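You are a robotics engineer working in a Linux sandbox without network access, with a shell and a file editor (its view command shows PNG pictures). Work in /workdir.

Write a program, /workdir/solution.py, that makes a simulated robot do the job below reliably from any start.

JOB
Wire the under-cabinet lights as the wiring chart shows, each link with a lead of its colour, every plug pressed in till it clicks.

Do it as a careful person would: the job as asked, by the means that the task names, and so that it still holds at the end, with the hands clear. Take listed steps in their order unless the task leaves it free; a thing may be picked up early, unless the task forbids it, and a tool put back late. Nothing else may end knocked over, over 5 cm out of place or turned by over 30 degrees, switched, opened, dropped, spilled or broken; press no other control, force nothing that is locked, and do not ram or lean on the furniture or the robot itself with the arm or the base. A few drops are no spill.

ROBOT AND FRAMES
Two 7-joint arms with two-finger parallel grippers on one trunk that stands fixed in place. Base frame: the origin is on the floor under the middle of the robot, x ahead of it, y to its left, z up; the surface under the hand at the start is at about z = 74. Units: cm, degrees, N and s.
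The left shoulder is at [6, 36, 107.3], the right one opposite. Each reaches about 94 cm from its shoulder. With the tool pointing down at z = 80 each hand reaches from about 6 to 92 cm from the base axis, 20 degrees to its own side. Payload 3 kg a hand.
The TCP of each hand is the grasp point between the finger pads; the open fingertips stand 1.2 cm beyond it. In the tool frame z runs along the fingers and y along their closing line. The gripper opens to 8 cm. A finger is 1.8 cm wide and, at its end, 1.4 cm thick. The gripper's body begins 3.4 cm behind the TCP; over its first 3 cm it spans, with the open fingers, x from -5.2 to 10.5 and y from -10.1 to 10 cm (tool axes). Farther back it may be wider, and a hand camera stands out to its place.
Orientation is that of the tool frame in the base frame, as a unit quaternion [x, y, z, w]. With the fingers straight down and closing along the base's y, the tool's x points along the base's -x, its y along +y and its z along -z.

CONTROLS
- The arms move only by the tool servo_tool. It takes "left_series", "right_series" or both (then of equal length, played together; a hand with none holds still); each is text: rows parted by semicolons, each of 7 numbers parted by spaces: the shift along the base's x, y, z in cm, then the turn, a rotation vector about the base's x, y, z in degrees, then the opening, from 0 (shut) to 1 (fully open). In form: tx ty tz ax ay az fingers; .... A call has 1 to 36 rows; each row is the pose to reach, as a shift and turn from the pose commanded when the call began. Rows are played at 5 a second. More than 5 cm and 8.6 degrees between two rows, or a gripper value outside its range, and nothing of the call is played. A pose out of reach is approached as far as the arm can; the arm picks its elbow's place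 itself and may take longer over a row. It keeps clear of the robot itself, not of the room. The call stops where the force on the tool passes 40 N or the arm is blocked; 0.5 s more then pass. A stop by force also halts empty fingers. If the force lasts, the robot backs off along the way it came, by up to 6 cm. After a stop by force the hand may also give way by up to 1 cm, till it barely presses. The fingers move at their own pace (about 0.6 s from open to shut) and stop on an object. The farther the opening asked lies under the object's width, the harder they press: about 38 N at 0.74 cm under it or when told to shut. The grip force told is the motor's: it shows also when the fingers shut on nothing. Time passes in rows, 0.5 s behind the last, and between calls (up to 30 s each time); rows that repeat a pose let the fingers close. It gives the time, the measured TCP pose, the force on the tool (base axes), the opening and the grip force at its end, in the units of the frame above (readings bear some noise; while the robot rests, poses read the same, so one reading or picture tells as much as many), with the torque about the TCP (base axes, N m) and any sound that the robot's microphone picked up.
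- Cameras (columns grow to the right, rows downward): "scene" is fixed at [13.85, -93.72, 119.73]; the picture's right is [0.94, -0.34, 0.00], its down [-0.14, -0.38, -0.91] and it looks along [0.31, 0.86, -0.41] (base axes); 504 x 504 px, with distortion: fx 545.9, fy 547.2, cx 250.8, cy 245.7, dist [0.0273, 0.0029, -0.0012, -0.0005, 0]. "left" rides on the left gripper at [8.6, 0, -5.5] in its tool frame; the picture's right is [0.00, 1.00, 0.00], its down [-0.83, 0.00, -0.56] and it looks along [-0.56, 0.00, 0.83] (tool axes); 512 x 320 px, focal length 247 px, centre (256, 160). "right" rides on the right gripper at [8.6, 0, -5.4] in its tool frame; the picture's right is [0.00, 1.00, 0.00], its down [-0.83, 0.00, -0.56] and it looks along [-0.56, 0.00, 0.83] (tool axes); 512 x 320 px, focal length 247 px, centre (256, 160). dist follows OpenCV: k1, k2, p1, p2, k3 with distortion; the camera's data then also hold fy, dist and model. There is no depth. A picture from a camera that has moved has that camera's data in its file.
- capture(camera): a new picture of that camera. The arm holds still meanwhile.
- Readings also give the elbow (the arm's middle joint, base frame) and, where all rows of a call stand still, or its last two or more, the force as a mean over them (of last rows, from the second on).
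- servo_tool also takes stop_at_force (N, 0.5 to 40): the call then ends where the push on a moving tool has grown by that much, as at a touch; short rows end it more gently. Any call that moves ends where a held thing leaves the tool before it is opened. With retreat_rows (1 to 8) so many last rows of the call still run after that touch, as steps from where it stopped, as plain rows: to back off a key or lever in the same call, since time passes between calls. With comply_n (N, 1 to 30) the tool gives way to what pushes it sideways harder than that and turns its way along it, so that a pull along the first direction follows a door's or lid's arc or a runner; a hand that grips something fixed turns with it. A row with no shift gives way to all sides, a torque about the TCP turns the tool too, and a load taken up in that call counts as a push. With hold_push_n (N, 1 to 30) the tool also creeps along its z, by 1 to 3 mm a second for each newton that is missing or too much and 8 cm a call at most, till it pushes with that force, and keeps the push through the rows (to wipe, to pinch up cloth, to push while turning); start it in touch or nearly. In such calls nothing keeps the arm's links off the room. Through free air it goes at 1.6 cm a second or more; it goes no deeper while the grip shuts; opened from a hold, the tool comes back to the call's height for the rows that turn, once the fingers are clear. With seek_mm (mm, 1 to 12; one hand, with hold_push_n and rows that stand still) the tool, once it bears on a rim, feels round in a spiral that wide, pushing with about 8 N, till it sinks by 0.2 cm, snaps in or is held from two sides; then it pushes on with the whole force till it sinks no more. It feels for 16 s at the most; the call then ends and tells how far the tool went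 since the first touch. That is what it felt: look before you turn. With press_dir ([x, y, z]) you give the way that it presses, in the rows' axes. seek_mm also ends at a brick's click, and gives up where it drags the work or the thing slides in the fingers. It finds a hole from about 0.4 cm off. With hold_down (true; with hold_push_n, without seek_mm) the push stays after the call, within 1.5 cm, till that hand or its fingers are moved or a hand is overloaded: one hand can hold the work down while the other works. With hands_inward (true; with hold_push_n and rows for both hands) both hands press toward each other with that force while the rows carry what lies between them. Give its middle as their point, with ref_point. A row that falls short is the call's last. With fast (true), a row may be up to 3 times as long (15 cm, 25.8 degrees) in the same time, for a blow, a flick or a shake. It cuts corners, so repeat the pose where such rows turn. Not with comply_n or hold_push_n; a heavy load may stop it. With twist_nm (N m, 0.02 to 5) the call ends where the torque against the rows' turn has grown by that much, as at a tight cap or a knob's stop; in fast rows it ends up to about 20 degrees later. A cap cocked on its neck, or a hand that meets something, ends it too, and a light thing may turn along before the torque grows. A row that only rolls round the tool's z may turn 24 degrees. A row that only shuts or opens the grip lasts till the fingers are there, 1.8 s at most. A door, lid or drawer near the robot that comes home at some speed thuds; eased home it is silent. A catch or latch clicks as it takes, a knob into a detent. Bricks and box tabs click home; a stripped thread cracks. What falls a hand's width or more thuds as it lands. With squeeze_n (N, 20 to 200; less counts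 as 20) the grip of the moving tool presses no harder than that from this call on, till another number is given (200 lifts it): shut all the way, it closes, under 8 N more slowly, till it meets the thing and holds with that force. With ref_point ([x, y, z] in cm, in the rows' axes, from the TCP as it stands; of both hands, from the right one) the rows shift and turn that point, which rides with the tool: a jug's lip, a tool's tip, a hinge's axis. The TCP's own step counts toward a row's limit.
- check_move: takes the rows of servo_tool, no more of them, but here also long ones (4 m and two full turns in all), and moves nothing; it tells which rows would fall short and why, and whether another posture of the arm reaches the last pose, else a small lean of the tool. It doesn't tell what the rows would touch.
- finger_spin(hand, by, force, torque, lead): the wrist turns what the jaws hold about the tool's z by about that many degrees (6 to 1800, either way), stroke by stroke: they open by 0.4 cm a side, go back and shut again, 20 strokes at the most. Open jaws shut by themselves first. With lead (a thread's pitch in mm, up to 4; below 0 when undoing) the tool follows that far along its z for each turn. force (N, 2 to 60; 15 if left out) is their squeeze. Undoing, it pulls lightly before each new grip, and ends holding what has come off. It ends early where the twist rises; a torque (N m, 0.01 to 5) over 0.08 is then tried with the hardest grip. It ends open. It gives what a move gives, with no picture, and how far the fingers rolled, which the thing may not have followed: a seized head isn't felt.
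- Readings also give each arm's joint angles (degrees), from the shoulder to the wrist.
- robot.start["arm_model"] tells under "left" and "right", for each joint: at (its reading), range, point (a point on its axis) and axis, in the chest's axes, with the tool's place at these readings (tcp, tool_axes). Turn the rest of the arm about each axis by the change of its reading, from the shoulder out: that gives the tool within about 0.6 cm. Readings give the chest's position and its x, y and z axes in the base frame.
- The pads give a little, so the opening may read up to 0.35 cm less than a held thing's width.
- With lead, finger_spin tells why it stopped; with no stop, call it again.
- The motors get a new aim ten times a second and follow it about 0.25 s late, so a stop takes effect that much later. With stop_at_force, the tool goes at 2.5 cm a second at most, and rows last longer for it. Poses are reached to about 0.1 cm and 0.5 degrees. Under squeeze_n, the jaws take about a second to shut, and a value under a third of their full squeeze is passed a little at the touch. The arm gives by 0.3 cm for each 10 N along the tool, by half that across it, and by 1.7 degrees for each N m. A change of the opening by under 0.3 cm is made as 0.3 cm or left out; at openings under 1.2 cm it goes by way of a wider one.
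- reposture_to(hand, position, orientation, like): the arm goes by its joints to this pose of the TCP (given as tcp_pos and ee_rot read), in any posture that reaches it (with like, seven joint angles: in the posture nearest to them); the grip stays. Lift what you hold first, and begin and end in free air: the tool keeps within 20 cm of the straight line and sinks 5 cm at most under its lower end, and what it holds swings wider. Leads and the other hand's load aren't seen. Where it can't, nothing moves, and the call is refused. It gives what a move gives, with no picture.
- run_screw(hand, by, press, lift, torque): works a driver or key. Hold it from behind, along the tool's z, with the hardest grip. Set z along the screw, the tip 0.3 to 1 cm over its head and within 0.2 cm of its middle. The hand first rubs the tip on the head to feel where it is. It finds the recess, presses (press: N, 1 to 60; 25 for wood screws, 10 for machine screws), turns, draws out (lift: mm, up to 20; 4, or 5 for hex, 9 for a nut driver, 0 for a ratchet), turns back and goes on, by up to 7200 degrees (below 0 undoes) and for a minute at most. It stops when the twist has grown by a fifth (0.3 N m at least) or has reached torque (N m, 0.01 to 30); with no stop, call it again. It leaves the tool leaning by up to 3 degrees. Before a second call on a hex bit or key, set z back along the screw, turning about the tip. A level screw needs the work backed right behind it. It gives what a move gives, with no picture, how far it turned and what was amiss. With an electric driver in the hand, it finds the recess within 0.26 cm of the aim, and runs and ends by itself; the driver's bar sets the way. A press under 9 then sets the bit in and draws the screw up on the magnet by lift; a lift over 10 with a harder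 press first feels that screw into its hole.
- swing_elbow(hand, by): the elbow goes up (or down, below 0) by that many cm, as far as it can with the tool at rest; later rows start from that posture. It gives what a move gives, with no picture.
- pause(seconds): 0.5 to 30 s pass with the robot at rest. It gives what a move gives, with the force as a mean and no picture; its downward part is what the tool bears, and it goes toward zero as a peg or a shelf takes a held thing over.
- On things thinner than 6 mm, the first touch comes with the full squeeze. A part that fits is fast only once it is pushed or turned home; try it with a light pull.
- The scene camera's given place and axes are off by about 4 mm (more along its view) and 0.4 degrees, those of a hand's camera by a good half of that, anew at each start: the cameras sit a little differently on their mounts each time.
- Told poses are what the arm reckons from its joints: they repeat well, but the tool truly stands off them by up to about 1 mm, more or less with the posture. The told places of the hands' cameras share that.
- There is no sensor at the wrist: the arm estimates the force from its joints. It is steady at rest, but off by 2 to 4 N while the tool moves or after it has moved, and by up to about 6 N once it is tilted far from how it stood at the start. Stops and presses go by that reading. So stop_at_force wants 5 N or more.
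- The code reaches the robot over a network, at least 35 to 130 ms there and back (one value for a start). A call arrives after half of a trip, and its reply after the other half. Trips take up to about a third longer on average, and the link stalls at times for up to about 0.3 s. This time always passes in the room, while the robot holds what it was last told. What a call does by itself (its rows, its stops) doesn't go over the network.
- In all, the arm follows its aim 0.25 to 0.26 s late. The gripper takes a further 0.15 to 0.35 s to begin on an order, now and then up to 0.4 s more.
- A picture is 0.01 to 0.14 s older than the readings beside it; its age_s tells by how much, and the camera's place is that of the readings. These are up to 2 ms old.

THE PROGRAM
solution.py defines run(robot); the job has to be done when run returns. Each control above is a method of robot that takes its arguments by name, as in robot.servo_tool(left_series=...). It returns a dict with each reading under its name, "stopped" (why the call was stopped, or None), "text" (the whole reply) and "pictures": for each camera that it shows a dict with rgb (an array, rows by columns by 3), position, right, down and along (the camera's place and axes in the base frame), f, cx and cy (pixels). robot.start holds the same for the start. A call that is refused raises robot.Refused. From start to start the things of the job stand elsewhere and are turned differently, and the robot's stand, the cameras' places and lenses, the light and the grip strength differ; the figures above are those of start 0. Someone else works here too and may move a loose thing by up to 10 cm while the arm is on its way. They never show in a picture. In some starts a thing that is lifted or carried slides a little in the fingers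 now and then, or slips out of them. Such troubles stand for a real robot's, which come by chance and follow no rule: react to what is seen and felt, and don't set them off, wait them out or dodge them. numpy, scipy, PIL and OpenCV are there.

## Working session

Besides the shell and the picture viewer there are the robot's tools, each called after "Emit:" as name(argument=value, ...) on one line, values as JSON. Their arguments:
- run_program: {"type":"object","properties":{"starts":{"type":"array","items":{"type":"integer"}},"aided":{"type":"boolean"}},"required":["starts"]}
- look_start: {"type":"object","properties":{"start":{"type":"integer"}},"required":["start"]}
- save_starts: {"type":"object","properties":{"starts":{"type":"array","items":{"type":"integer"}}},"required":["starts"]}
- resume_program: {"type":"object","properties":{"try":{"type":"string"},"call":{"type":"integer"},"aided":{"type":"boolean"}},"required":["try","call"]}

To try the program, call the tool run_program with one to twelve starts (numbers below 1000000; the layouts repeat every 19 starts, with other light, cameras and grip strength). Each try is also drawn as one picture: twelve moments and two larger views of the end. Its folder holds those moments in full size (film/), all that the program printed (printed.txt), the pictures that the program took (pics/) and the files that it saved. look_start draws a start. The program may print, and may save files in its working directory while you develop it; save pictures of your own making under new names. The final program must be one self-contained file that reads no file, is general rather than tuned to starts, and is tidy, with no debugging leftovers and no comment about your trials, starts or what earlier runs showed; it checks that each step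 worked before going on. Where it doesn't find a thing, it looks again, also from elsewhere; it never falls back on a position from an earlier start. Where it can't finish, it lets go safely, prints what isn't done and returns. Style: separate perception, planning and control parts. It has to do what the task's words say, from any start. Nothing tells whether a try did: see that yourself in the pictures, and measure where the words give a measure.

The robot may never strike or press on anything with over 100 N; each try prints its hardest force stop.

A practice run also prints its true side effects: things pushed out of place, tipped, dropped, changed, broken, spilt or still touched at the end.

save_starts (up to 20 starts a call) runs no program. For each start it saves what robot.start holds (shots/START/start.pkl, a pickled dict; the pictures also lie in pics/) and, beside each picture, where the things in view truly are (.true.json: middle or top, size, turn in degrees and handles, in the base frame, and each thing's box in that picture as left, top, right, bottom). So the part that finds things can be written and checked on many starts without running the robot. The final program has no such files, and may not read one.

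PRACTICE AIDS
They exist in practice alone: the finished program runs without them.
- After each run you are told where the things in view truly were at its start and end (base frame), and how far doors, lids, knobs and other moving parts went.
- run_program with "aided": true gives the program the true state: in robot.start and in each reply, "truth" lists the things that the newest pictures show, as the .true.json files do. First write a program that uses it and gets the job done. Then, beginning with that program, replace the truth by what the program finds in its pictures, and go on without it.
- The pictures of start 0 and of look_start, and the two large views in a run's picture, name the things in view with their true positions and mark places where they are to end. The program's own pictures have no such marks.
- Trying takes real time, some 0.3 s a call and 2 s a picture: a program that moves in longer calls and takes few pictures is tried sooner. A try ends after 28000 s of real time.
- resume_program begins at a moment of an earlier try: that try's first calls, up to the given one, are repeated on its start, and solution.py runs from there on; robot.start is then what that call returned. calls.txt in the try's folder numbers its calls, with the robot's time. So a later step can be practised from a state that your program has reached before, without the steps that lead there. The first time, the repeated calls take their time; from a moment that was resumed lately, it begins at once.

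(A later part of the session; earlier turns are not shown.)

View /workdir/tmp/v.png

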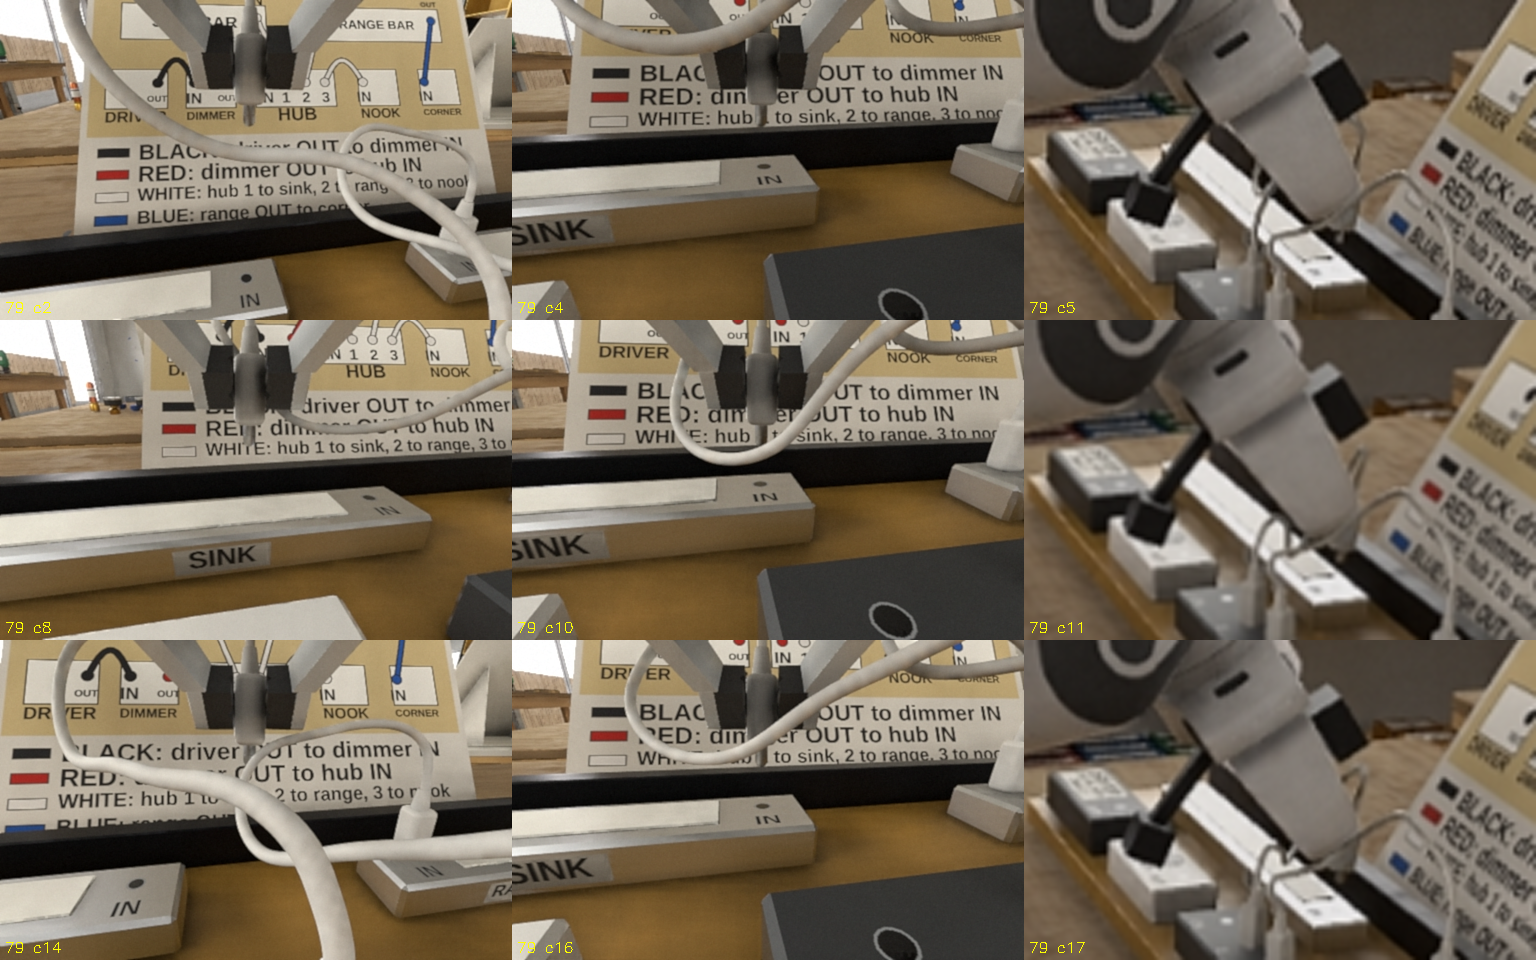

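```bash
cd /workdir && ls && ls dev dev/old tmp | head -150 && wc -l dev/*.py
```

```text
dev
pics
runs
shots
solution.py
start0
tmp
dev:
base0.py
build.py
hook.py
land.py
load.py
old
p0_model.py
p1_percept.py
p2_plan.py
p3_control.py
p4_job.py
rec.py
resume.py
st.py
tr.py
vs.py
vu.py
vv.py

dev/old:
p0_model.py
p1_percept.py
p2_plan.py
p3_control.py
p4_job.py
v010
v011
v015
v021

tmp:
a.txt
b.txt
ch.py
ch2.py
col.py
colours.pkl
e1.py
e2.py
e22.py
e23.py
e24.py
e25.py
e26.py
e27.py
e3.py
fake.py
first19.pkl
first20.pkl
first22.pkl
first23.pkl
first25.pkl
first29.pkl
first30.pkl
first31.pkl
first32.pkl
first33.pkl
first34.pkl
first35.pkl
first36.pkl
first37.pkl
geo.py
geo2.py
hc0.png
hc1.png
hc2.png
m.py
m2.py
o1.txt
o2.txt
ortho.py
roll.py
sc0.png
sc1.png
sc2.png
sc3.png
sv.py
t1.py
t10.py
t11.py
t12.py
t13.py
t14.py
t15.py
t16.py
t17.py
t18.py
t19.py
t2.py
t20.py
t21.py
t22.py
t23.py
t24.py
t25.py
t26.py
t27.py
t28.py
t29.py
t3.py
t30.py
t31.py
t32.py
t33.py
t34.py
t35.py
t4.py
t40.py
t41.py
t42.py
t43.py
t44.py
t45.py
t46.py
t47.py
t48.py
t5.py
t6.py
t7.py
t8.py
t9.py
teth.pkl
tri.py
v.png
v1.png
    56 dev/base0.py
     6 dev/build.py
    16 dev/hook.py
    19 dev/land.py
    27 dev/load.py
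   243 dev/p0_model.py
   411 dev/p1_percept.py
   410 dev/p2_plan.py
   116 dev/p3_control.py
   437 dev/p4_job.py
    36 dev/rec.py
    16 dev/resume.py
    30 dev/st.py
    15 dev/tr.py
    11 dev/vs.py
    23 dev/vu.py
     8 dev/vv.py
  1880 total
```

```bash
cd /workdir && cat dev/p0_model.py
```

```text
"""Wire the under-cabinet lights: six leads, each plugged into the two sockets that the chart names.

Parts: the model of the things, perception, planning, control, and the job that ties them together.
Lengths are in cm, angles in degrees, and poses are 4 x 4 matrices in the base frame.
"""
import itertools
import re
from dataclasses import dataclass

import cv2
import numpy as np
from scipy import ndimage
from scipy.optimize import least_squares
from scipy.spatial.transform import Rotation

# ======================================================================================================
# Model: the chart, the board, a lead and the hand
# ======================================================================================================

HANDS = ("left", "right")
SIDE = {"left": 1.0, "right": -1.0}
TABLE_Z = 74.0
UP = np.array([0.0, 0.0, 1.0])

# The chart's links. The first socket of each is in the front row; the crowded hub is served first.
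LINKS = (
    ("white", "hub 2", "range IN"),
    ("white", "hub 1", "sink IN"),
    ("white", "hub 3", "nook IN"),
    ("red", "dimmer OUT", "hub IN"),
    ("black", "driver OUT", "dimmer IN"),
    ("blue", "corner IN", "range OUT"),
)
COLOURS = ("white", "red", "black", "blue")

# Board frame: origin on the table under the middle of the front edge, x to the back, y to the left.
SOCKETS = {
    "driver OUT": (3.85, 27.44, 4.8),
    "dimmer IN": (3.85, 20.28, 4.4),
    "dimmer OUT": (3.85, 13.68, 4.4),
    "hub IN": (3.85, 5.85, 4.4),
    "hub 1": (3.85, 1.65, 4.4),
    "hub 2": (3.85, -2.52, 4.4),
    "hub 3": (3.85, -6.70, 4.4),
    "nook IN": (3.85, -15.18, 3.8),
    "corner IN": (3.85, -29.12, 3.8),
    "sink IN": (11.85, 6.96, 3.8),
    "range IN": (11.85, -6.94, 3.8),
    "range OUT": (11.85, -32.88, 3.8),
}
PLAIN_SOCKETS = ("dimmer IN", "dimmer OUT", "nook IN", "corner IN", "sink IN", "range IN", "range OUT")

# Boxes (x from, x to, y from, y to, top) with their shade.
PLATE = (0.0, 16.6, -40.0, 40.0, 1.6)
DEVICES = (
    ((1.05, 5.75, 25.5, 29.9, 4.8), "dark"),
    ((1.05, 5.75, 29.9, 37.2, 4.8), "mixed"),
    ((1.05, 5.55, 12.05, 21.8, 4.4), "light"),
    ((1.05, 5.55, -8.8, 8.0, 4.4), "dark"),
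    ((1.6, 5.1, -16.6, -13.8, 3.8), "light"),
    ((0.7, 6.3, -22.5, -16.9, 3.8), "light"),
    ((1.6, 5.1, -30.5, -27.8, 3.8), "light"),
    ((0.7, 6.3, -36.4, -30.8, 3.8), "light"),
    ((9.5, 13.1, 5.2, 34.7, 3.8), "light"),
    ((9.5, 13.1, -34.7, -5.2, 3.8), "light"),
    ((15.1, 16.7, -40.0, 40.0, 4.5), "dark"),
)
WORKTOP = (-29.0, -0.5, -54.0, 54.0, 1.5)      # the room before the board in which loose plugs lie
KNOB = (2.7, 5.1, 15.7, 18.2, 4.9)
NEIGHBOUR = (-28.0, 30.0, -120.0, -54.0, 9.0)   # the next workplace on the bench, with its parts
CHART_FOOT, CHART_LEAN, CHART_TOP, CHART_HALF_WIDTH = 17.5, 31.0, 27.5, 32.0

# A plug, measured back from its tip, and its cord.
PIN_END, BODY_END, RELIEF_END = 1.0, 3.6, 4.8
BODY_MIDDLE = (PIN_END + BODY_END) / 2
BODY_HALF, CORD_RADIUS, CORD_LENGTH, PLUG_SPACING = 0.65, 0.23, 25.0, 4.5

# Boxes of the hand in the tool frame (lower corner, upper corner).
HAND_BOXES = (
    ((-2.5, -10.1, -5.5), (2.5, 10.1, -3.4)),
    ((-3.2, -10.1, -12.6), (3.2, 10.1, -5.5)),
    ((-5.25, -1.7, -8.2), (-2.0, 1.7, -4.6)),
    ((7.6, -1.2, -7.4), (10.5, 1.2, -4.9)),
    ((3.2, -0.5, -10.0), (8.4, 0.5, -7.2)),
)


def finger_boxes(width):
    """Boxes of both fingers in the tool frame at this opening."""
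    half = width / 2
    one = (((-0.9, half, -1.0), (0.9, half + 1.45, 1.2)), ((-1.05, half + 0.3, -3.4), (1.05, half + 2.6, -1.0)))
    other = tuple(((a[0], -b[1], a[2]), (b[0], -a[1], b[2])) for a, b in one)
    return one + other


# ======================================================================================================
# Geometry
# ======================================================================================================

def unit(v):
    v = np.asarray(v, float)
    return v / np.maximum(np.linalg.norm(v, axis=-1, keepdims=True), 1e-9)


def turn(axis, degrees):
    """Rotation matrices about an axis, given as a letter or as vectors."""
    axis = np.eye(3)["xyz".index(axis)] if isinstance(axis, str) else unit(axis)
    vectors = axis * np.radians(np.asarray(degrees, float))[..., None]
    return Rotation.from_rotvec(vectors.reshape(-1, 3)).as_matrix().reshape(vectors.shape + (3,))


def rotation_vector(matrices):
    """Rotation vectors, in degrees."""
    vectors = Rotation.from_matrix(matrices.reshape(-1, 3, 3)).as_rotvec(degrees=True)
    return vectors.reshape(matrices.shape[:-1])


def transposed(matrices):
    return np.swapaxes(matrices, -1, -2)


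def make_pose(position, rotation):
    position, rotation = np.asarray(position, float), np.asarray(rotation, float)
    pose = np.zeros(np.broadcast_shapes(position.shape[:-1], rotation.shape[:-2]) + (4, 4))
    pose[..., :3, :3], pose[..., :3, 3], pose[..., 3, 3] = rotation, position, 1.0
    return pose


def shifted(pose, by):
    return make_pose(pose[..., :3, 3] + by, pose[..., :3, :3])


def to_outer(pose, points):
    """Points given in the frame of a pose, in the frame that the pose is given in."""
    return np.asarray(points, float) @ transposed(pose[..., :3, :3]) + pose[..., None, :3, 3]


def to_inner(pose, points):
    return (np.asarray(points, float) - pose[..., None, :3, 3]) @ pose[..., :3, :3]


def pose_gap(a, b):
    """Distance and angle between poses."""
    cosine = ((a[..., :3, :3] * b[..., :3, :3]).sum((-1, -2)) - 1) / 2
    return np.linalg.norm(a[..., :3, 3] - b[..., :3, 3], axis=-1), np.degrees(np.arccos(np.clip(cosine, -1, 1)))


def blend(a, b, share):
    """The pose at a share of the straight way from a to b."""
    vector = rotation_vector(b[..., :3, :3] @ transposed(a[..., :3, :3]))
    rotation = turn(vector, np.linalg.norm(vector, axis=-1) * share) @ a[..., :3, :3]
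    return make_pose(a[..., :3, 3] * (1 - share) + b[..., :3, 3] * share, rotation)


def subdivide(poses, step, angle):
    """Poses along a path (first axis), without its start, at most a step and an angle apart."""
    fine = []
    for a, b in zip(poses[:-1], poses[1:]):
        distance, rotation = pose_gap(a, b)
        count = int(max(1, np.ceil(max(np.max(distance) / step, np.max(rotation) / angle))))
        fine += [blend(a, b, (k + 1) / count) for k in range(count)]
    return fine


def box_corners(low, high):
    return np.array(list(itertools.product(*zip(low, high))), float)


def box_distance(points, low, high):
    """Signed distance of points from a box."""
    gap = np.maximum(np.asarray(low, points.dtype) - points, points - np.asarray(high, points.dtype))
    return np.sqrt((np.maximum(gap, 0) ** 2).sum(-1)) + np.minimum(gap.max(-1), 0)


def standing_box(box):
    """Lower and upper corner of a box that stands on the table."""
    return (box[0], box[2], 0.0), (box[1], box[3], box[4])


def across(axis):
    """Two directions square to an axis; the second is level."""
    level = unit(np.cross(UP, axis) + [0.0, 1e-6, 0.0])
    return np.cross(level, axis), level


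DOWN = np.diag([-1.0, 1.0, -1.0])


@dataclass(eq=False)
class Plug:
    """A plug: the middle of its body, the direction to its tip, and how far it is rolled from level."""
    colour: str
    centre: np.ndarray
    axis: np.ndarray
    roll: float = 0.0
    score: float = 1.0

    def frame(self, roll=0.0):
        """The frame at the tip: z along the plug, y square to a face, or rolled on by an angle."""
        return make_pose(self.at(0), np.c_[np.array(across(self.axis)).T, self.axis] @ turn("z", self.roll + roll))

    def with_pose(self, centre, axis, roll):
        """This plug moved a little, and rolled on by an angle."""
        face, (steep, level) = self.frame(roll)[:3, 1], across(axis)
        return Plug(self.colour, centre, axis, np.degrees(np.arctan2(-face @ steep, face @ level)), self.score)

    def rolled(self, angle):
        return Plug(self.colour, self.centre, self.axis, self.roll + angle, self.score)

    def facing(self, direction, step=90.0):
        """This plug, rolled by whole steps so that its frame's y looks most nearly in a direction."""
        x, y, _ = direction @ self.frame()[:3, :3]
        return self.rolled(step * np.round(np.degrees(np.arctan2(-x, y)) / step))

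    def gap(self, other):
        return np.linalg.norm(self.centre - other.centre)

    def at(self, back):
        """Points on the axis, measured back from the tip."""
        return self.centre + np.multiply.outer(BODY_MIDDLE - np.asarray(back, float), self.axis)

    @property
    def lying(self):
        return abs(self.axis[2]) < 0.14 and self.centre[2] < TABLE_Z + BODY_HALF + 0.35


class Board:
    """The board with the devices, at a pose."""

    def __init__(self, x, y, z, yaw):
        self.place = np.array([x, y, z, yaw], float)
        self.pose = make_pose([x, y, z], turn("z", yaw))

    def point(self, local):
        return to_outer(self.pose, [local])[0]

    def socket(self, name):
        return self.point(SOCKETS[name])

    def seated_plug(self, colour, name):
        return Plug(colour, self.socket(name) + (BODY_MIDDLE - PIN_END) * UP, -UP)
```

```bash
cd /workdir && cat dev/p2_plan.py
```

```text
# ======================================================================================================
# Planning
# ======================================================================================================

CAMERA_IN_TOOL, CAMERA_PITCH = np.array([8.6, 0.0, -5.45]), 56.0
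GATE_Z, LOOSE_CARRY_Z, TETHERED_CARRY_Z = TABLE_Z + 32.0, TABLE_Z + 22.0, TABLE_Z + 16.0
GRIP_BACK, OVER_SOCKET, NEAREST_LIFT_X = 3.1, 1.8, 39.0
FACE_OFFSET, EDGE_OFFSET = 0.93, 0.55
FULL_WIDTH, APPROACH_WIDTH, RELEASE_WIDTH = 8.0, 2.9, 2.2
INFEASIBLE = 1e3


def crowding(gap, least, ample):
    """The cost of a gap: nothing when it is ample, infeasible under the least."""
    return (1 - ramp(gap, least, ample)) ** 2 + INFEASIBLE * (gap < least)


def edge_points(boxes, spacing):
    """Points along the edges of boxes."""
    points = []
    for low, high in boxes:
        for a, b in itertools.combinations(box_corners(low, high), 2):
            if np.count_nonzero(a != b) == 1:
                points.append(np.linspace(a, b, 1 + int(np.ceil(np.linalg.norm(a - b) / spacing))))
    return np.unique(np.round(np.concatenate(points), 2), axis=0)


def cord_between(one, other):
    """The likely run of the cord between two plugs: a smooth curve of the cord's length."""
    a, b, share = one.at(RELIEF_END), other.at(RELIEF_END), np.linspace(0, 1, 26)[:, None]
    for reach in np.arange(2.0, 18.0, 0.5):
        curve = ((1 - share) ** 3 * a + 3 * share * (1 - share) ** 2 * (a - reach * one.axis)
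                 + 3 * share ** 2 * (1 - share) * (b - reach * other.axis) + share ** 3 * b)
        if np.linalg.norm(np.diff(curve, axis=0), axis=1).sum() > CORD_LENGTH - 2:
            break
    return curve


def tether(seated, free):
    """The likely run of a cord from a seated plug to a free one, which it leaves straight; without its last part."""
    a, apex, share = seated.at(RELIEF_END), free.at(RELIEF_END + 11), np.linspace(0, 1, 13)[:, None]
    curve = (1 - share) ** 2 * a + 2 * share * (1 - share) * (a - 6 * seated.axis) + share ** 2 * apex
    return np.r_[curve, free.at(RELIEF_END + np.arange(10, 5, -1))]


def cord_piece(colour, point, along, board):
    """A piece of cord as if it were a plug, so placed that a grip on that plug takes the cord at this point."""
    axis, height = unit(along * [1, 1, 0]), max(point[2], board.place[2] + 0.55)
    return Plug(colour, np.r_[point[:2], height] + (GRIP_BACK - BODY_MIDDLE) * axis, axis)


def covers(upper, lower):
    """Whether a lead lies on another: where two cross, the cord that its plug holds up runs over the other's loop."""
    legs = np.concatenate([plug.at(np.arange(11.0)) for plug in upper])
    return upper != lower and np.linalg.norm((cord_between(*lower)[4:-4, None] - legs)[..., :2], axis=-1).min() < 1.2


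class Obstacles:
    """The table, the board, the chart and seated plugs, which are firm, and loose plugs and cords, which give way."""

    def __init__(self, board, seated=(), loose=(), cords=()):
        self.board = board
        self.boxes = [standing_box(box) for box in (PLATE, KNOB, *(box for box, _ in DEVICES))]
        corners = np.concatenate([box_corners(*box)[1::2] for box in self.boxes])
        self.firm = np.concatenate([np.c_[to_outer(board.pose, corners), np.zeros(len(corners))],
                                    *map(self._spheres, seated)])
        self.loose = np.concatenate([np.zeros((0, 4)), *map(self._spheres, loose)])
        self.cords = np.concatenate([np.zeros((0, 4))] + [np.c_[cord, np.full(len(cord), CORD_RADIUS)] for cord in cords])

    @staticmethod
    def _spheres(plug):
        return np.c_[plug.at([0.4, 1.5, 2.3, 3.1, 4.3]), [0.3, 0.75, 0.75, 0.75, 0.35]]

    def distance(self, points, boxes):
        """Distance of points from the table, the chart, the next workplace and boxes on the board."""
        local = to_inner(self.board.pose, points).astype(np.float32)
        x, y, z = np.moveaxis(local, -1, 0)
        lean = np.radians(CHART_LEAN)
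        chart = np.maximum.reduce([(CHART_FOOT - x) * np.cos(lean) + z * np.sin(lean), z - CHART_TOP,
                                   np.abs(y) - CHART_HALF_WIDTH])
        distance = np.minimum.reduce([z, chart, box_distance(local, *standing_box(NEIGHBOUR))])
        near = (z < max(high[2] for _, high in boxes) + 12) & (x > -12)
        distance[near] = np.minimum.reduce([distance[near]] + [box_distance(local[near], *box) for box in boxes])
        return distance

    def headroom(self, points):
        """Distance of points from the table, the chart and the room that the board takes with its plugs in."""
        return self.distance(points, [standing_box(PLATE[:4] + (8.5,))])

    def room_around(self, points):
        """Least distance of points from loose plugs and cords."""
        things = np.concatenate([self.loose, self.cords])
        return np.linalg.norm(points[:, None] - things[:, :3], axis=-1).min(initial=20.0)

    @staticmethod
    def _from_hand(poses, width, spheres):
        """Gaps between the hand at poses and those of the spheres that lie near any of them."""
        places = poses[..., :3, 3].reshape(-1, 3)
        spheres = spheres[box_distance(spheres[:, :3], places.min(0), places.max(0)) < 18]
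        local = to_inner(poses, spheres[:, :3]).astype(np.float32)
        return np.minimum.reduce([box_distance(local, *box) for box in HAND_BOXES + finger_boxes(width)]) - spheres[:, 3]

    def clearance(self, poses, width):
        """Least gap between the hand at these poses and the firm things."""
        outline = np.concatenate([edge_points(HAND_BOXES, 1.5), edge_points(finger_boxes(width), 1.2)])
        return np.minimum(self.distance(to_outer(poses, outline), self.boxes).min(-1),
                          self._from_hand(poses, width, self.firm).min(-1, initial=20.0))

    def squeeze(self, poses, width):
        """Least gap between the hand at these poses and the loose plugs."""
        return self._from_hand(poses, width, self.loose).min(-1, initial=20.0)

    def brush(self, poses, width):
        """How much the hand at these poses would push cords and, worse, loose plugs aside."""
        cords, plugs = (np.minimum(self._from_hand(poses, width, spheres) - 0.5, 0)
                        for spheres in (self.cords, self.loose))
        return np.sqrt((cords ** 2).sum(-1) + 25 * (plugs ** 2).sum(-1))


class Arm:
    """The kinematics of one arm, for many postures at once."""

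    def __init__(self, model, chest, side):
        self.side, self.zero = side, np.array(model["at"], float)
        self.low, self.high = np.array(model["range"], float).T
        self.points = to_outer(chest, model["point"])
        self.axes = unit(np.array(model["axis"], float) @ chest[:3, :3].T)
        self.tool = chest @ make_pose(model["tcp"], Rotation.from_matrix(np.array(model["tool_axes"]).T).as_matrix())
        self.shoulders = to_outer(chest, np.array(model["point"][1]) * [[1, 1, 1], [1, -1, 1]])

    def forward(self, joints):
        """The tool's poses, the points and axes of the joints, and the Jacobians (lengths in units of 25 cm)."""
        rotation, shift = np.tile(np.eye(3), (len(joints), 1, 1)), np.zeros((len(joints), 3))
        points, axes = [], []
        for point, axis, angle in zip(self.points, self.axes, np.radians(joints - self.zero).T):
            points.append(rotation @ point + shift)
            axes.append(rotation @ axis)
            cross = np.cross(np.eye(3), axis)
            rotation = rotation @ (np.eye(3) + np.multiply.outer(np.sin(angle), cross)
                                   + np.multiply.outer(1 - np.cos(angle), cross @ cross))
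            shift = points[-1] - rotation @ point
        tool, points, axes = make_pose(shift, rotation) @ self.tool, np.stack(points, 1), np.stack(axes, 1)
        return tool, points, axes, np.concatenate([np.cross(axes, tool[:, None, :3, 3] - points) / 25, axes], 2)

    def solve(self, joints, targets, rounds, centring):
        """Postures near the given ones that reach the targets, drawn a little toward the joints' middles."""
        middle, half = (self.low + self.high) / 2, (self.high - self.low) / 2
        for left in range(rounds, 0, -1):
            tool, _, _, jacobian = self.forward(joints)
            error = np.c_[(targets[:, :3, 3] - tool[:, :3, 3]) / 25,
                          np.radians(rotation_vector(targets[:, :3, :3] @ transposed(tool[:, :3, :3])))]
            error /= np.maximum(1, np.linalg.norm(error, axis=1, keepdims=True) / 0.5)
            wish = -centring * (left > 1) * ((joints - middle) / half) ** 3
            error -= (wish[:, None] @ jacobian)[:, 0]
            weights = np.linalg.solve(transposed(jacobian) @ jacobian + 1e-3 * np.eye(6), error[..., None])
            joints = np.clip(joints + np.degrees(wish + (jacobian @ weights)[..., 0]), self.low, self.high)
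        return joints

    def strain(self, joints, targets, obstacles):
        """The cost of postures: for nearness to the joints' ends, to a singularity and to things."""
        tool, points, axes, jacobian = self.forward(joints)
        distance, angle = pose_gap(tool, targets)
        margin = np.minimum(joints - self.low, self.high - joints)
        dexterity = np.sqrt(np.abs(np.linalg.eigvalsh(transposed(jacobian) @ jacobian)[:, 0]))
        elbow, wrist, bulge = points[:, 3], points[:, 5], -7.5 * self.side * axes[:, 5]
        links = np.stack([tool[:, :3, 3] - back * tool[:, :3, 2] for back in (16, 25)]
                         + [wrist, wrist + bulge, 0.75 * wrist + 0.25 * elbow + 0.7 * bulge,
                            0.4 * wrist + 0.6 * elbow, elbow], 1)
        to_columns = np.min([box_distance(links, top - 40 * UP, top + 10 * UP) for top in self.shoulders], (0, 2))
        gap = np.minimum(obstacles.headroom(links).min(1) - 6.0, to_columns - 16.0)
        return (crowding(margin, 4, 30).sum(1) + 1.5 * crowding(dexterity, 0.08, 0.35) + 1.5 * crowding(gap, 0, 5)
                + INFEASIBLE * ((distance > 0.5) | (angle > 2)))

    def track(self, joints, paths, obstacles):
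        """The worst strain on each path (second axis; the first runs along it) when it is begun in these postures."""
        joints = self.solve(joints, paths[0], 2, 0.0)
        cost, alive = np.zeros(len(joints)), np.arange(len(joints))
        for targets in [paths[0], *subdivide(paths, 7.0, 15.0)]:
            before, joints = joints, self.solve(joints, targets[alive], 3, 0.005)
            whirl = (np.abs(joints - before)[:, :6].max(1) / 40) ** 2
            cost[alive] = np.maximum(cost[alive], self.strain(joints, targets[alive], obstacles) + whirl)
            alive, joints = alive[cost[alive] < INFEASIBLE], joints[cost[alive] < INFEASIBLE]
            if not len(alive):
                break
        return cost

    def postures_for(self, paths, obstacles, random, seeds):
        """For each path the best posture to begin it in, and its cost."""
        count = paths.shape[1]
        paths = np.repeat(paths, seeds, axis=1)
        spread = random.uniform(-1, 1, (count * seeds, 7)) * [70, 40, 70, 40, 160, 40, 150]
        first = self.solve(np.clip([0, 10, 0, 115, 0, 50, -45] + spread, self.low, self.high), paths[0], 30, 0.2)
        cost = self.track(first, paths, obstacles)
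        best = cost.reshape(count, seeds).argmin(1) + seeds * np.arange(count)
        return first[best], cost[best]


def viewpoint(target, azimuth, elevation, distance):
    """The tool's pose at which its camera looks at a target; at azimuth 0 it looks from the robot's side."""
    rotation = turn("z", azimuth) @ turn("y", elevation - CAMERA_PITCH) @ DOWN
    along = turn("z", azimuth) @ turn("y", elevation) @ [1.0, 0.0, 0.0]
    return make_pose(np.asarray(target) - distance * along - rotation @ CAMERA_IN_TOOL, rotation)


def gate_over(poses):
    """Poses high over these, where the arm is free to change its posture."""
    place = poses[..., :3, 3]
    return make_pose(np.stack([np.clip(place[..., 0], 44, 58), place[..., 1], np.maximum(place[..., 2], GATE_Z)], -1),
                     poses[..., :3, :3])


def at_height(poses, height):
    return shifted(poses, np.multiply.outer(height - poses[..., 2, 3], UP))


def grip_pose(slant, offset):
    """The tool in a plug's frame: slanted against the plug (above 0 with the camera on the pin's side)."""
    slant = np.asarray(slant, float)
    return make_pose(np.stack(np.broadcast_arrays(np.sign(slant) * offset, 0.0, -GRIP_BACK), -1), turn("y", -slant))


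def backed_off(frames, tools, distance):
    """Tool poses drawn back from plugs, half along the fingers and half square to the plug."""
    back = -tools[..., :3, 2]
    square = unit(back - frames[..., :3, 2] * (back * frames[..., :3, 2]).sum(-1, keepdims=True))
    return shifted(tools, distance * unit(back + square))


def airlift(starts, descent, height, long_way):
    """Ways up from poses, across at a height and down through others. Across, the hand may roll the long way round."""
    lifted, staged = at_height(starts, height), at_height(descent[0], height)
    lifted[:, 0, 3] = np.maximum(lifted[:, 0, 3], NEAREST_LIFT_X)
    z0, z1 = lifted[:, :3, 2], staged[:, :3, 2]
    pivot, swing = np.cross(z0, z1), np.degrees(np.arccos(np.clip((z0 * z1).sum(-1), -1, 1)))
    rest = transposed(turn(pivot, swing) @ lifted[:, :3, :3]) @ staged[:, :3, :3]
    roll = np.degrees(np.arctan2(rest[:, 1, 0], rest[:, 0, 0]))
    roll = roll - 360 * np.sign(roll) * long_way
    crossing = [make_pose(lifted[:, :3, 3] * (1 - share) + staged[:, :3, 3] * share,
                          turn(pivot, swing * share) @ lifted[:, :3, :3] @ turn("z", roll * share))
                for share in np.linspace(0, 1, 7)]
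    return np.array([shifted(starts, 2.0 * UP), *crossing, *descent])


@dataclass
class Entry:
    """How an arm begins a path: at a gate, in a posture."""
    hand: str
    gate: np.ndarray
    joints: np.ndarray
    cost: float


@dataclass
class Transfer:
    """A way to take a plug and bring it to a goal."""
    entry: Entry
    plug: Plug
    goal: Plug
    frame: np.ndarray       # the plug's frame, with y the way the fingers close
    grip: np.ndarray        # the tool in that frame
    hover: np.ndarray
    carry: np.ndarray       # the tool's poses after the grasp


def cheapest_first(transfers):
    return sorted(transfers, key=lambda transfer: transfer.entry.cost)


class Planner:
    """Chooses the arm, the grasp, the way and the hand's bearing at the socket."""

    ARCH_BEARING, ARCH_SPAN = 68.0, 7.5

    # Slants of the hand against a plug, with their costs. The cord of a raised plug is apt to catch on the camera.
    LYING_SLANTS = {40: 0.1, 46: 0.2, 55: 0.4, 65: 0.7, 75: 1.3, -58: 0.5, -65: 0.7, -75: 1.3}
    UPRIGHT_SLANTS = {28: 1.0, 34: 0.3, 42: 0.1, 50: 0.0, 60: 0.4, 72: 1.1, -34: 4.0, -50: 3.0, -60: 1.2, -72: 1.5}
    CORD_SLANTS = {90: 0.0, -90: 0.0, 75: 0.6, -75: 0.6}

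    def __init__(self, arms):
        self.arms, self.random = arms, np.random.default_rng(0)
        self.variety = 0.0      # chance in the costs, so that a new try differs from a failed one

    def chance(self, count):
        return self.variety * self.random.random(count)

    def can_follow(self, hand, joints, path, obstacles):
        """Whether the arm, from this posture, keeps clear of things and of its joints' ends on a path."""
        return self.arms[hand].track(np.array([joints], float), np.array(path)[:, None], obstacles)[0] < INFEASIBLE

    def tours(self, hands, poses, obstacles):
        """Ways to begin a round of viewpoints, best first."""
        path = np.array([gate_over(poses[0]), *poses, gate_over(poses[-1])])
        if obstacles.clearance(np.array(subdivide(path, 3.0, 15.0)), FULL_WIDTH).min() < 1.0:
            return []
        entries = []
        for rank, hand in enumerate(hands):
            joints, cost = self.arms[hand].postures_for(path[:, None], obstacles, self.random, 60)
            entries += [Entry(hand, path[0], joints[0], cost[0] + 0.6 * rank)] * int(cost[0] < INFEASIBLE)
        return sorted(entries, key=lambda entry: entry.cost)

    def grasps(self, plug, obstacles, slants, rolls):
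        """The costs, rolls, slants and offsets of the grips that can be had on a plug.

        A grip by two edges is less sure than one by two faces, and has to lie nearer to the middle of the pads.
        """
        roll, slant = np.array(list(itertools.product(rolls, slants)), float).T
        edgewise = np.sin(np.radians(2 * roll)) ** 2
        offset = np.where(edgewise > 0.5, EDGE_OFFSET, FACE_OFFSET)
        frames = plug.frame() @ make_pose(np.zeros(3), turn("z", roll))
        tools = frames @ grip_pose(slant, offset)
        way_in = np.array([backed_off(frames, tools, distance) for distance in (1.5, 3.5, 6.0, 9.0)])
        cost = (crowding(obstacles.clearance(tools, APPROACH_WIDTH), 0.0, 0.8)
                + crowding(obstacles.clearance(way_in, APPROACH_WIDTH).min(0), 0.3, 1.5)
                + 0.7 * obstacles.brush(np.array([tools, *way_in]), APPROACH_WIDTH).max(0)
                + INFEASIBLE * plug.lying * (obstacles.squeeze(tools, APPROACH_WIDTH) < -0.6)
                + edgewise ** 2 + np.array([slants[key] for key in slant]) + self.chance(len(roll)))
        return list(zip(*(column[cost < INFEASIBLE] for column in (cost, roll, slant, offset))))

    def insertions(self, seated, grip, obstacles):
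        """The rolls and frames of a plug in its socket, and their costs for this grip."""
        rolls = np.arange(0, 360, 10.0)
        frames = seated.frame() @ make_pose(np.zeros(3), turn("z", rolls))
        home = frames @ grip
        cost = (crowding(obstacles.clearance(home, RELEASE_WIDTH), 0.2, 1.2)
                + crowding(obstacles.clearance(backed_off(frames, home, 4.0), RELEASE_WIDTH), 0.3, 1.5)
                + 0.15 * obstacles.brush(home, RELEASE_WIDTH)
                + 0.6 * (1 + np.sign(grip[0, 3]) * frames[:, :3, 0] @ obstacles.board.pose[:3, 0]))
        return rolls, frames, cost + self.chance(len(rolls))

    def landing(self, seated, rolls, obstacles):
        """The costs of rolls of a lead's only seated plug, by where its cord arches and lets the other plug land."""
        front = -obstacles.board.pose[:3, 0]
        arch = (seated.frame()[:3, :3] @ turn("z", rolls))[:, :, 1]
        places = seated.centre + self.ARCH_SPAN * arch + 1.5 * front
        gaps = np.linalg.norm(places[:, None, :2] - obstacles.loose[:, :2], axis=-1).min(1, initial=10.0)
        return 15 * (arch @ front - np.sin(np.radians(self.ARCH_BEARING))) ** 2 + 1 - ramp(gaps, 1.5, 4.5)

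    def transfers(self, plug, socket, at_plug, at_socket, tethered):
        """Ways to bring a plug over a socket, best first. Unless it is tethered, its cord bends toward its y."""
        seated, by_grip, options = at_plug.board.seated_plug(plug.colour, socket), {}, []
        if plug.lying:
            plug = plug.rolled(90 * round(plug.roll / 90) - plug.roll)
        choices = (self.LYING_SLANTS, range(0, 360, 90)) if plug.lying else (self.UPRIGHT_SLANTS, range(0, 360, 15))
        for grasp_cost, roll, slant, offset in self.grasps(plug, at_plug, *choices):
            grip = grip_pose(slant, offset)
            if (slant, offset) not in by_grip:
                by_grip[slant, offset] = self.insertions(seated, grip, at_socket)
            rolls, ends, cost = by_grip[slant, offset]
            held = roll if offset == EDGE_OFFSET else 90 * round(roll / 90)     # the pads turn the faces their way
            if tethered:
                cost = cost + grasp_cost + (pose_gap(plug.frame(roll), ends)[1] / 130) ** 2
            else:
                cost = cost + grasp_cost + self.landing(seated, rolls - held, at_socket)
            options += [(cost[k], plug.rolled(roll - held), seated.rolled(rolls[k] - held), held, grip)
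                        for k in np.argsort(cost)[:12 if plug.lying else 4] if cost[k] < INFEASIBLE]

        def route(grasp, home, long_way):
            over = shifted(home, (OVER_SOCKET + PIN_END) * UP)
            if tethered:
                return airlift(grasp, [over], TETHERED_CARRY_Z, long_way)
            return airlift(grasp, [shifted(over, -6.0 * at_socket.board.pose[:3, 0]), over], LOOSE_CARRY_Z, long_way)

        return self._best_ways(options, route, (False,) if tethered else (False, True), at_socket)

    def lay_downs(self, plug, cord, obstacles):
        """Ways to lift a lead by its cord and draw it out in free room, with its plugs trailing toward the board."""
        board, spots, options = obstacles.board, [], []
        for y in range(-36, 37, 4):
            room = obstacles.room_around(to_outer(board.pose, [(x, y, 0.5) for x in range(-26, -2, 3)]))
            spots.append((4 * (1 - ramp(room, 2, 9)) + abs(y) / 40 + self.chance(1)[0], y))
        for k in (8, 10, 12, 14, 16):
            piece = cord_piece(plug.colour, cord[k], cord[k + 1] - cord[k - 1], board)
            side = np.sign((plug.centre - cord[k]) @ piece.frame()[:3, 1])
            for cost, roll, slant, offset in self.grasps(piece, obstacles, self.CORD_SLANTS, (0, 180)):
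                for (crowd, y), bearing in itertools.product(sorted(spots)[:3], (-20, 0, 20)):
                    along = board.pose[:3, :3] @ turn("z", bearing) @ [0.0, -side, 0.0]
                    goal = cord_piece(plug.colour, board.point((-25.0, y, 1.0)), along, board)
                    options.append((cost + crowd + abs(k - 12) / 4 + abs(bearing) / 40, piece, goal, roll,
                                    grip_pose(slant, offset)))

        def route(grasp, home, long_way):
            arc = [shifted(home, back * board.pose[:3, 0] + up * UP) for back, up in ((19, 18), (9, 15), (3, 8), (0, 0))]
            return airlift(grasp, arc, LOOSE_CARRY_Z, long_way)

        return self._best_ways(options, route, (False, True), obstacles)

    def _best_ways(self, options, route, long_ways, obstacles):
        """Transfers for the cheapest options; where there are few, postures are searched for more widely."""
        options, found = sorted(options, key=lambda option: option[0]), []
        for first, seeds in ((0, 12), (40, 12), (80, 12), (120, 12), (0, 60), (40, 60), (160, 20)):
            if first < len(options) and (len(found) < 6 or found[0].entry.cost > options[first][0] + 1.5 * seeds / 12):
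                batch = [option + (way,) for option in options[first:first + 40] for way in long_ways]
                found = cheapest_first(found + self._ways(batch, route, obstacles, seeds))
        return found

    def _ways(self, options, route, obstacles, seeds):
        """The transfers that an arm can follow. An option is a cost, a plug, its goal, a roll, a grip and a way round."""
        cost, plugs, goals, rolls, grips, long_way = map(np.array, zip(*options))
        frames, ends = (np.array([plug.frame(roll) for plug, roll in zip(column, rolls)]) for column in (plugs, goals))
        grasp, home = frames @ grips, ends @ grips
        hover, away, carry = backed_off(frames, grasp, 9.0), backed_off(ends, home, 6.0), route(grasp, home, long_way)
        cost = cost + crowding(obstacles.clearance(np.array(subdivide(carry, 3.0, 20.0)), 1.3).min(0), 0.3, 1.5)
        paths = np.array([gate_over(hover), hover, grasp, *carry, home, away, at_height(away, GATE_Z)])
        found = []
        for hand in HANDS:
            joints, strain = self.arms[hand].postures_for(paths, obstacles, self.random, seeds)
            found += [Transfer(Entry(hand, paths[0, k], joints[k], cost[k] + strain[k]), plugs[k], goals[k], frames[k],
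                               grips[k], hover[k], carry[:, k]) for k in np.flatnonzero(cost + strain < INFEASIBLE)]
        return found
```

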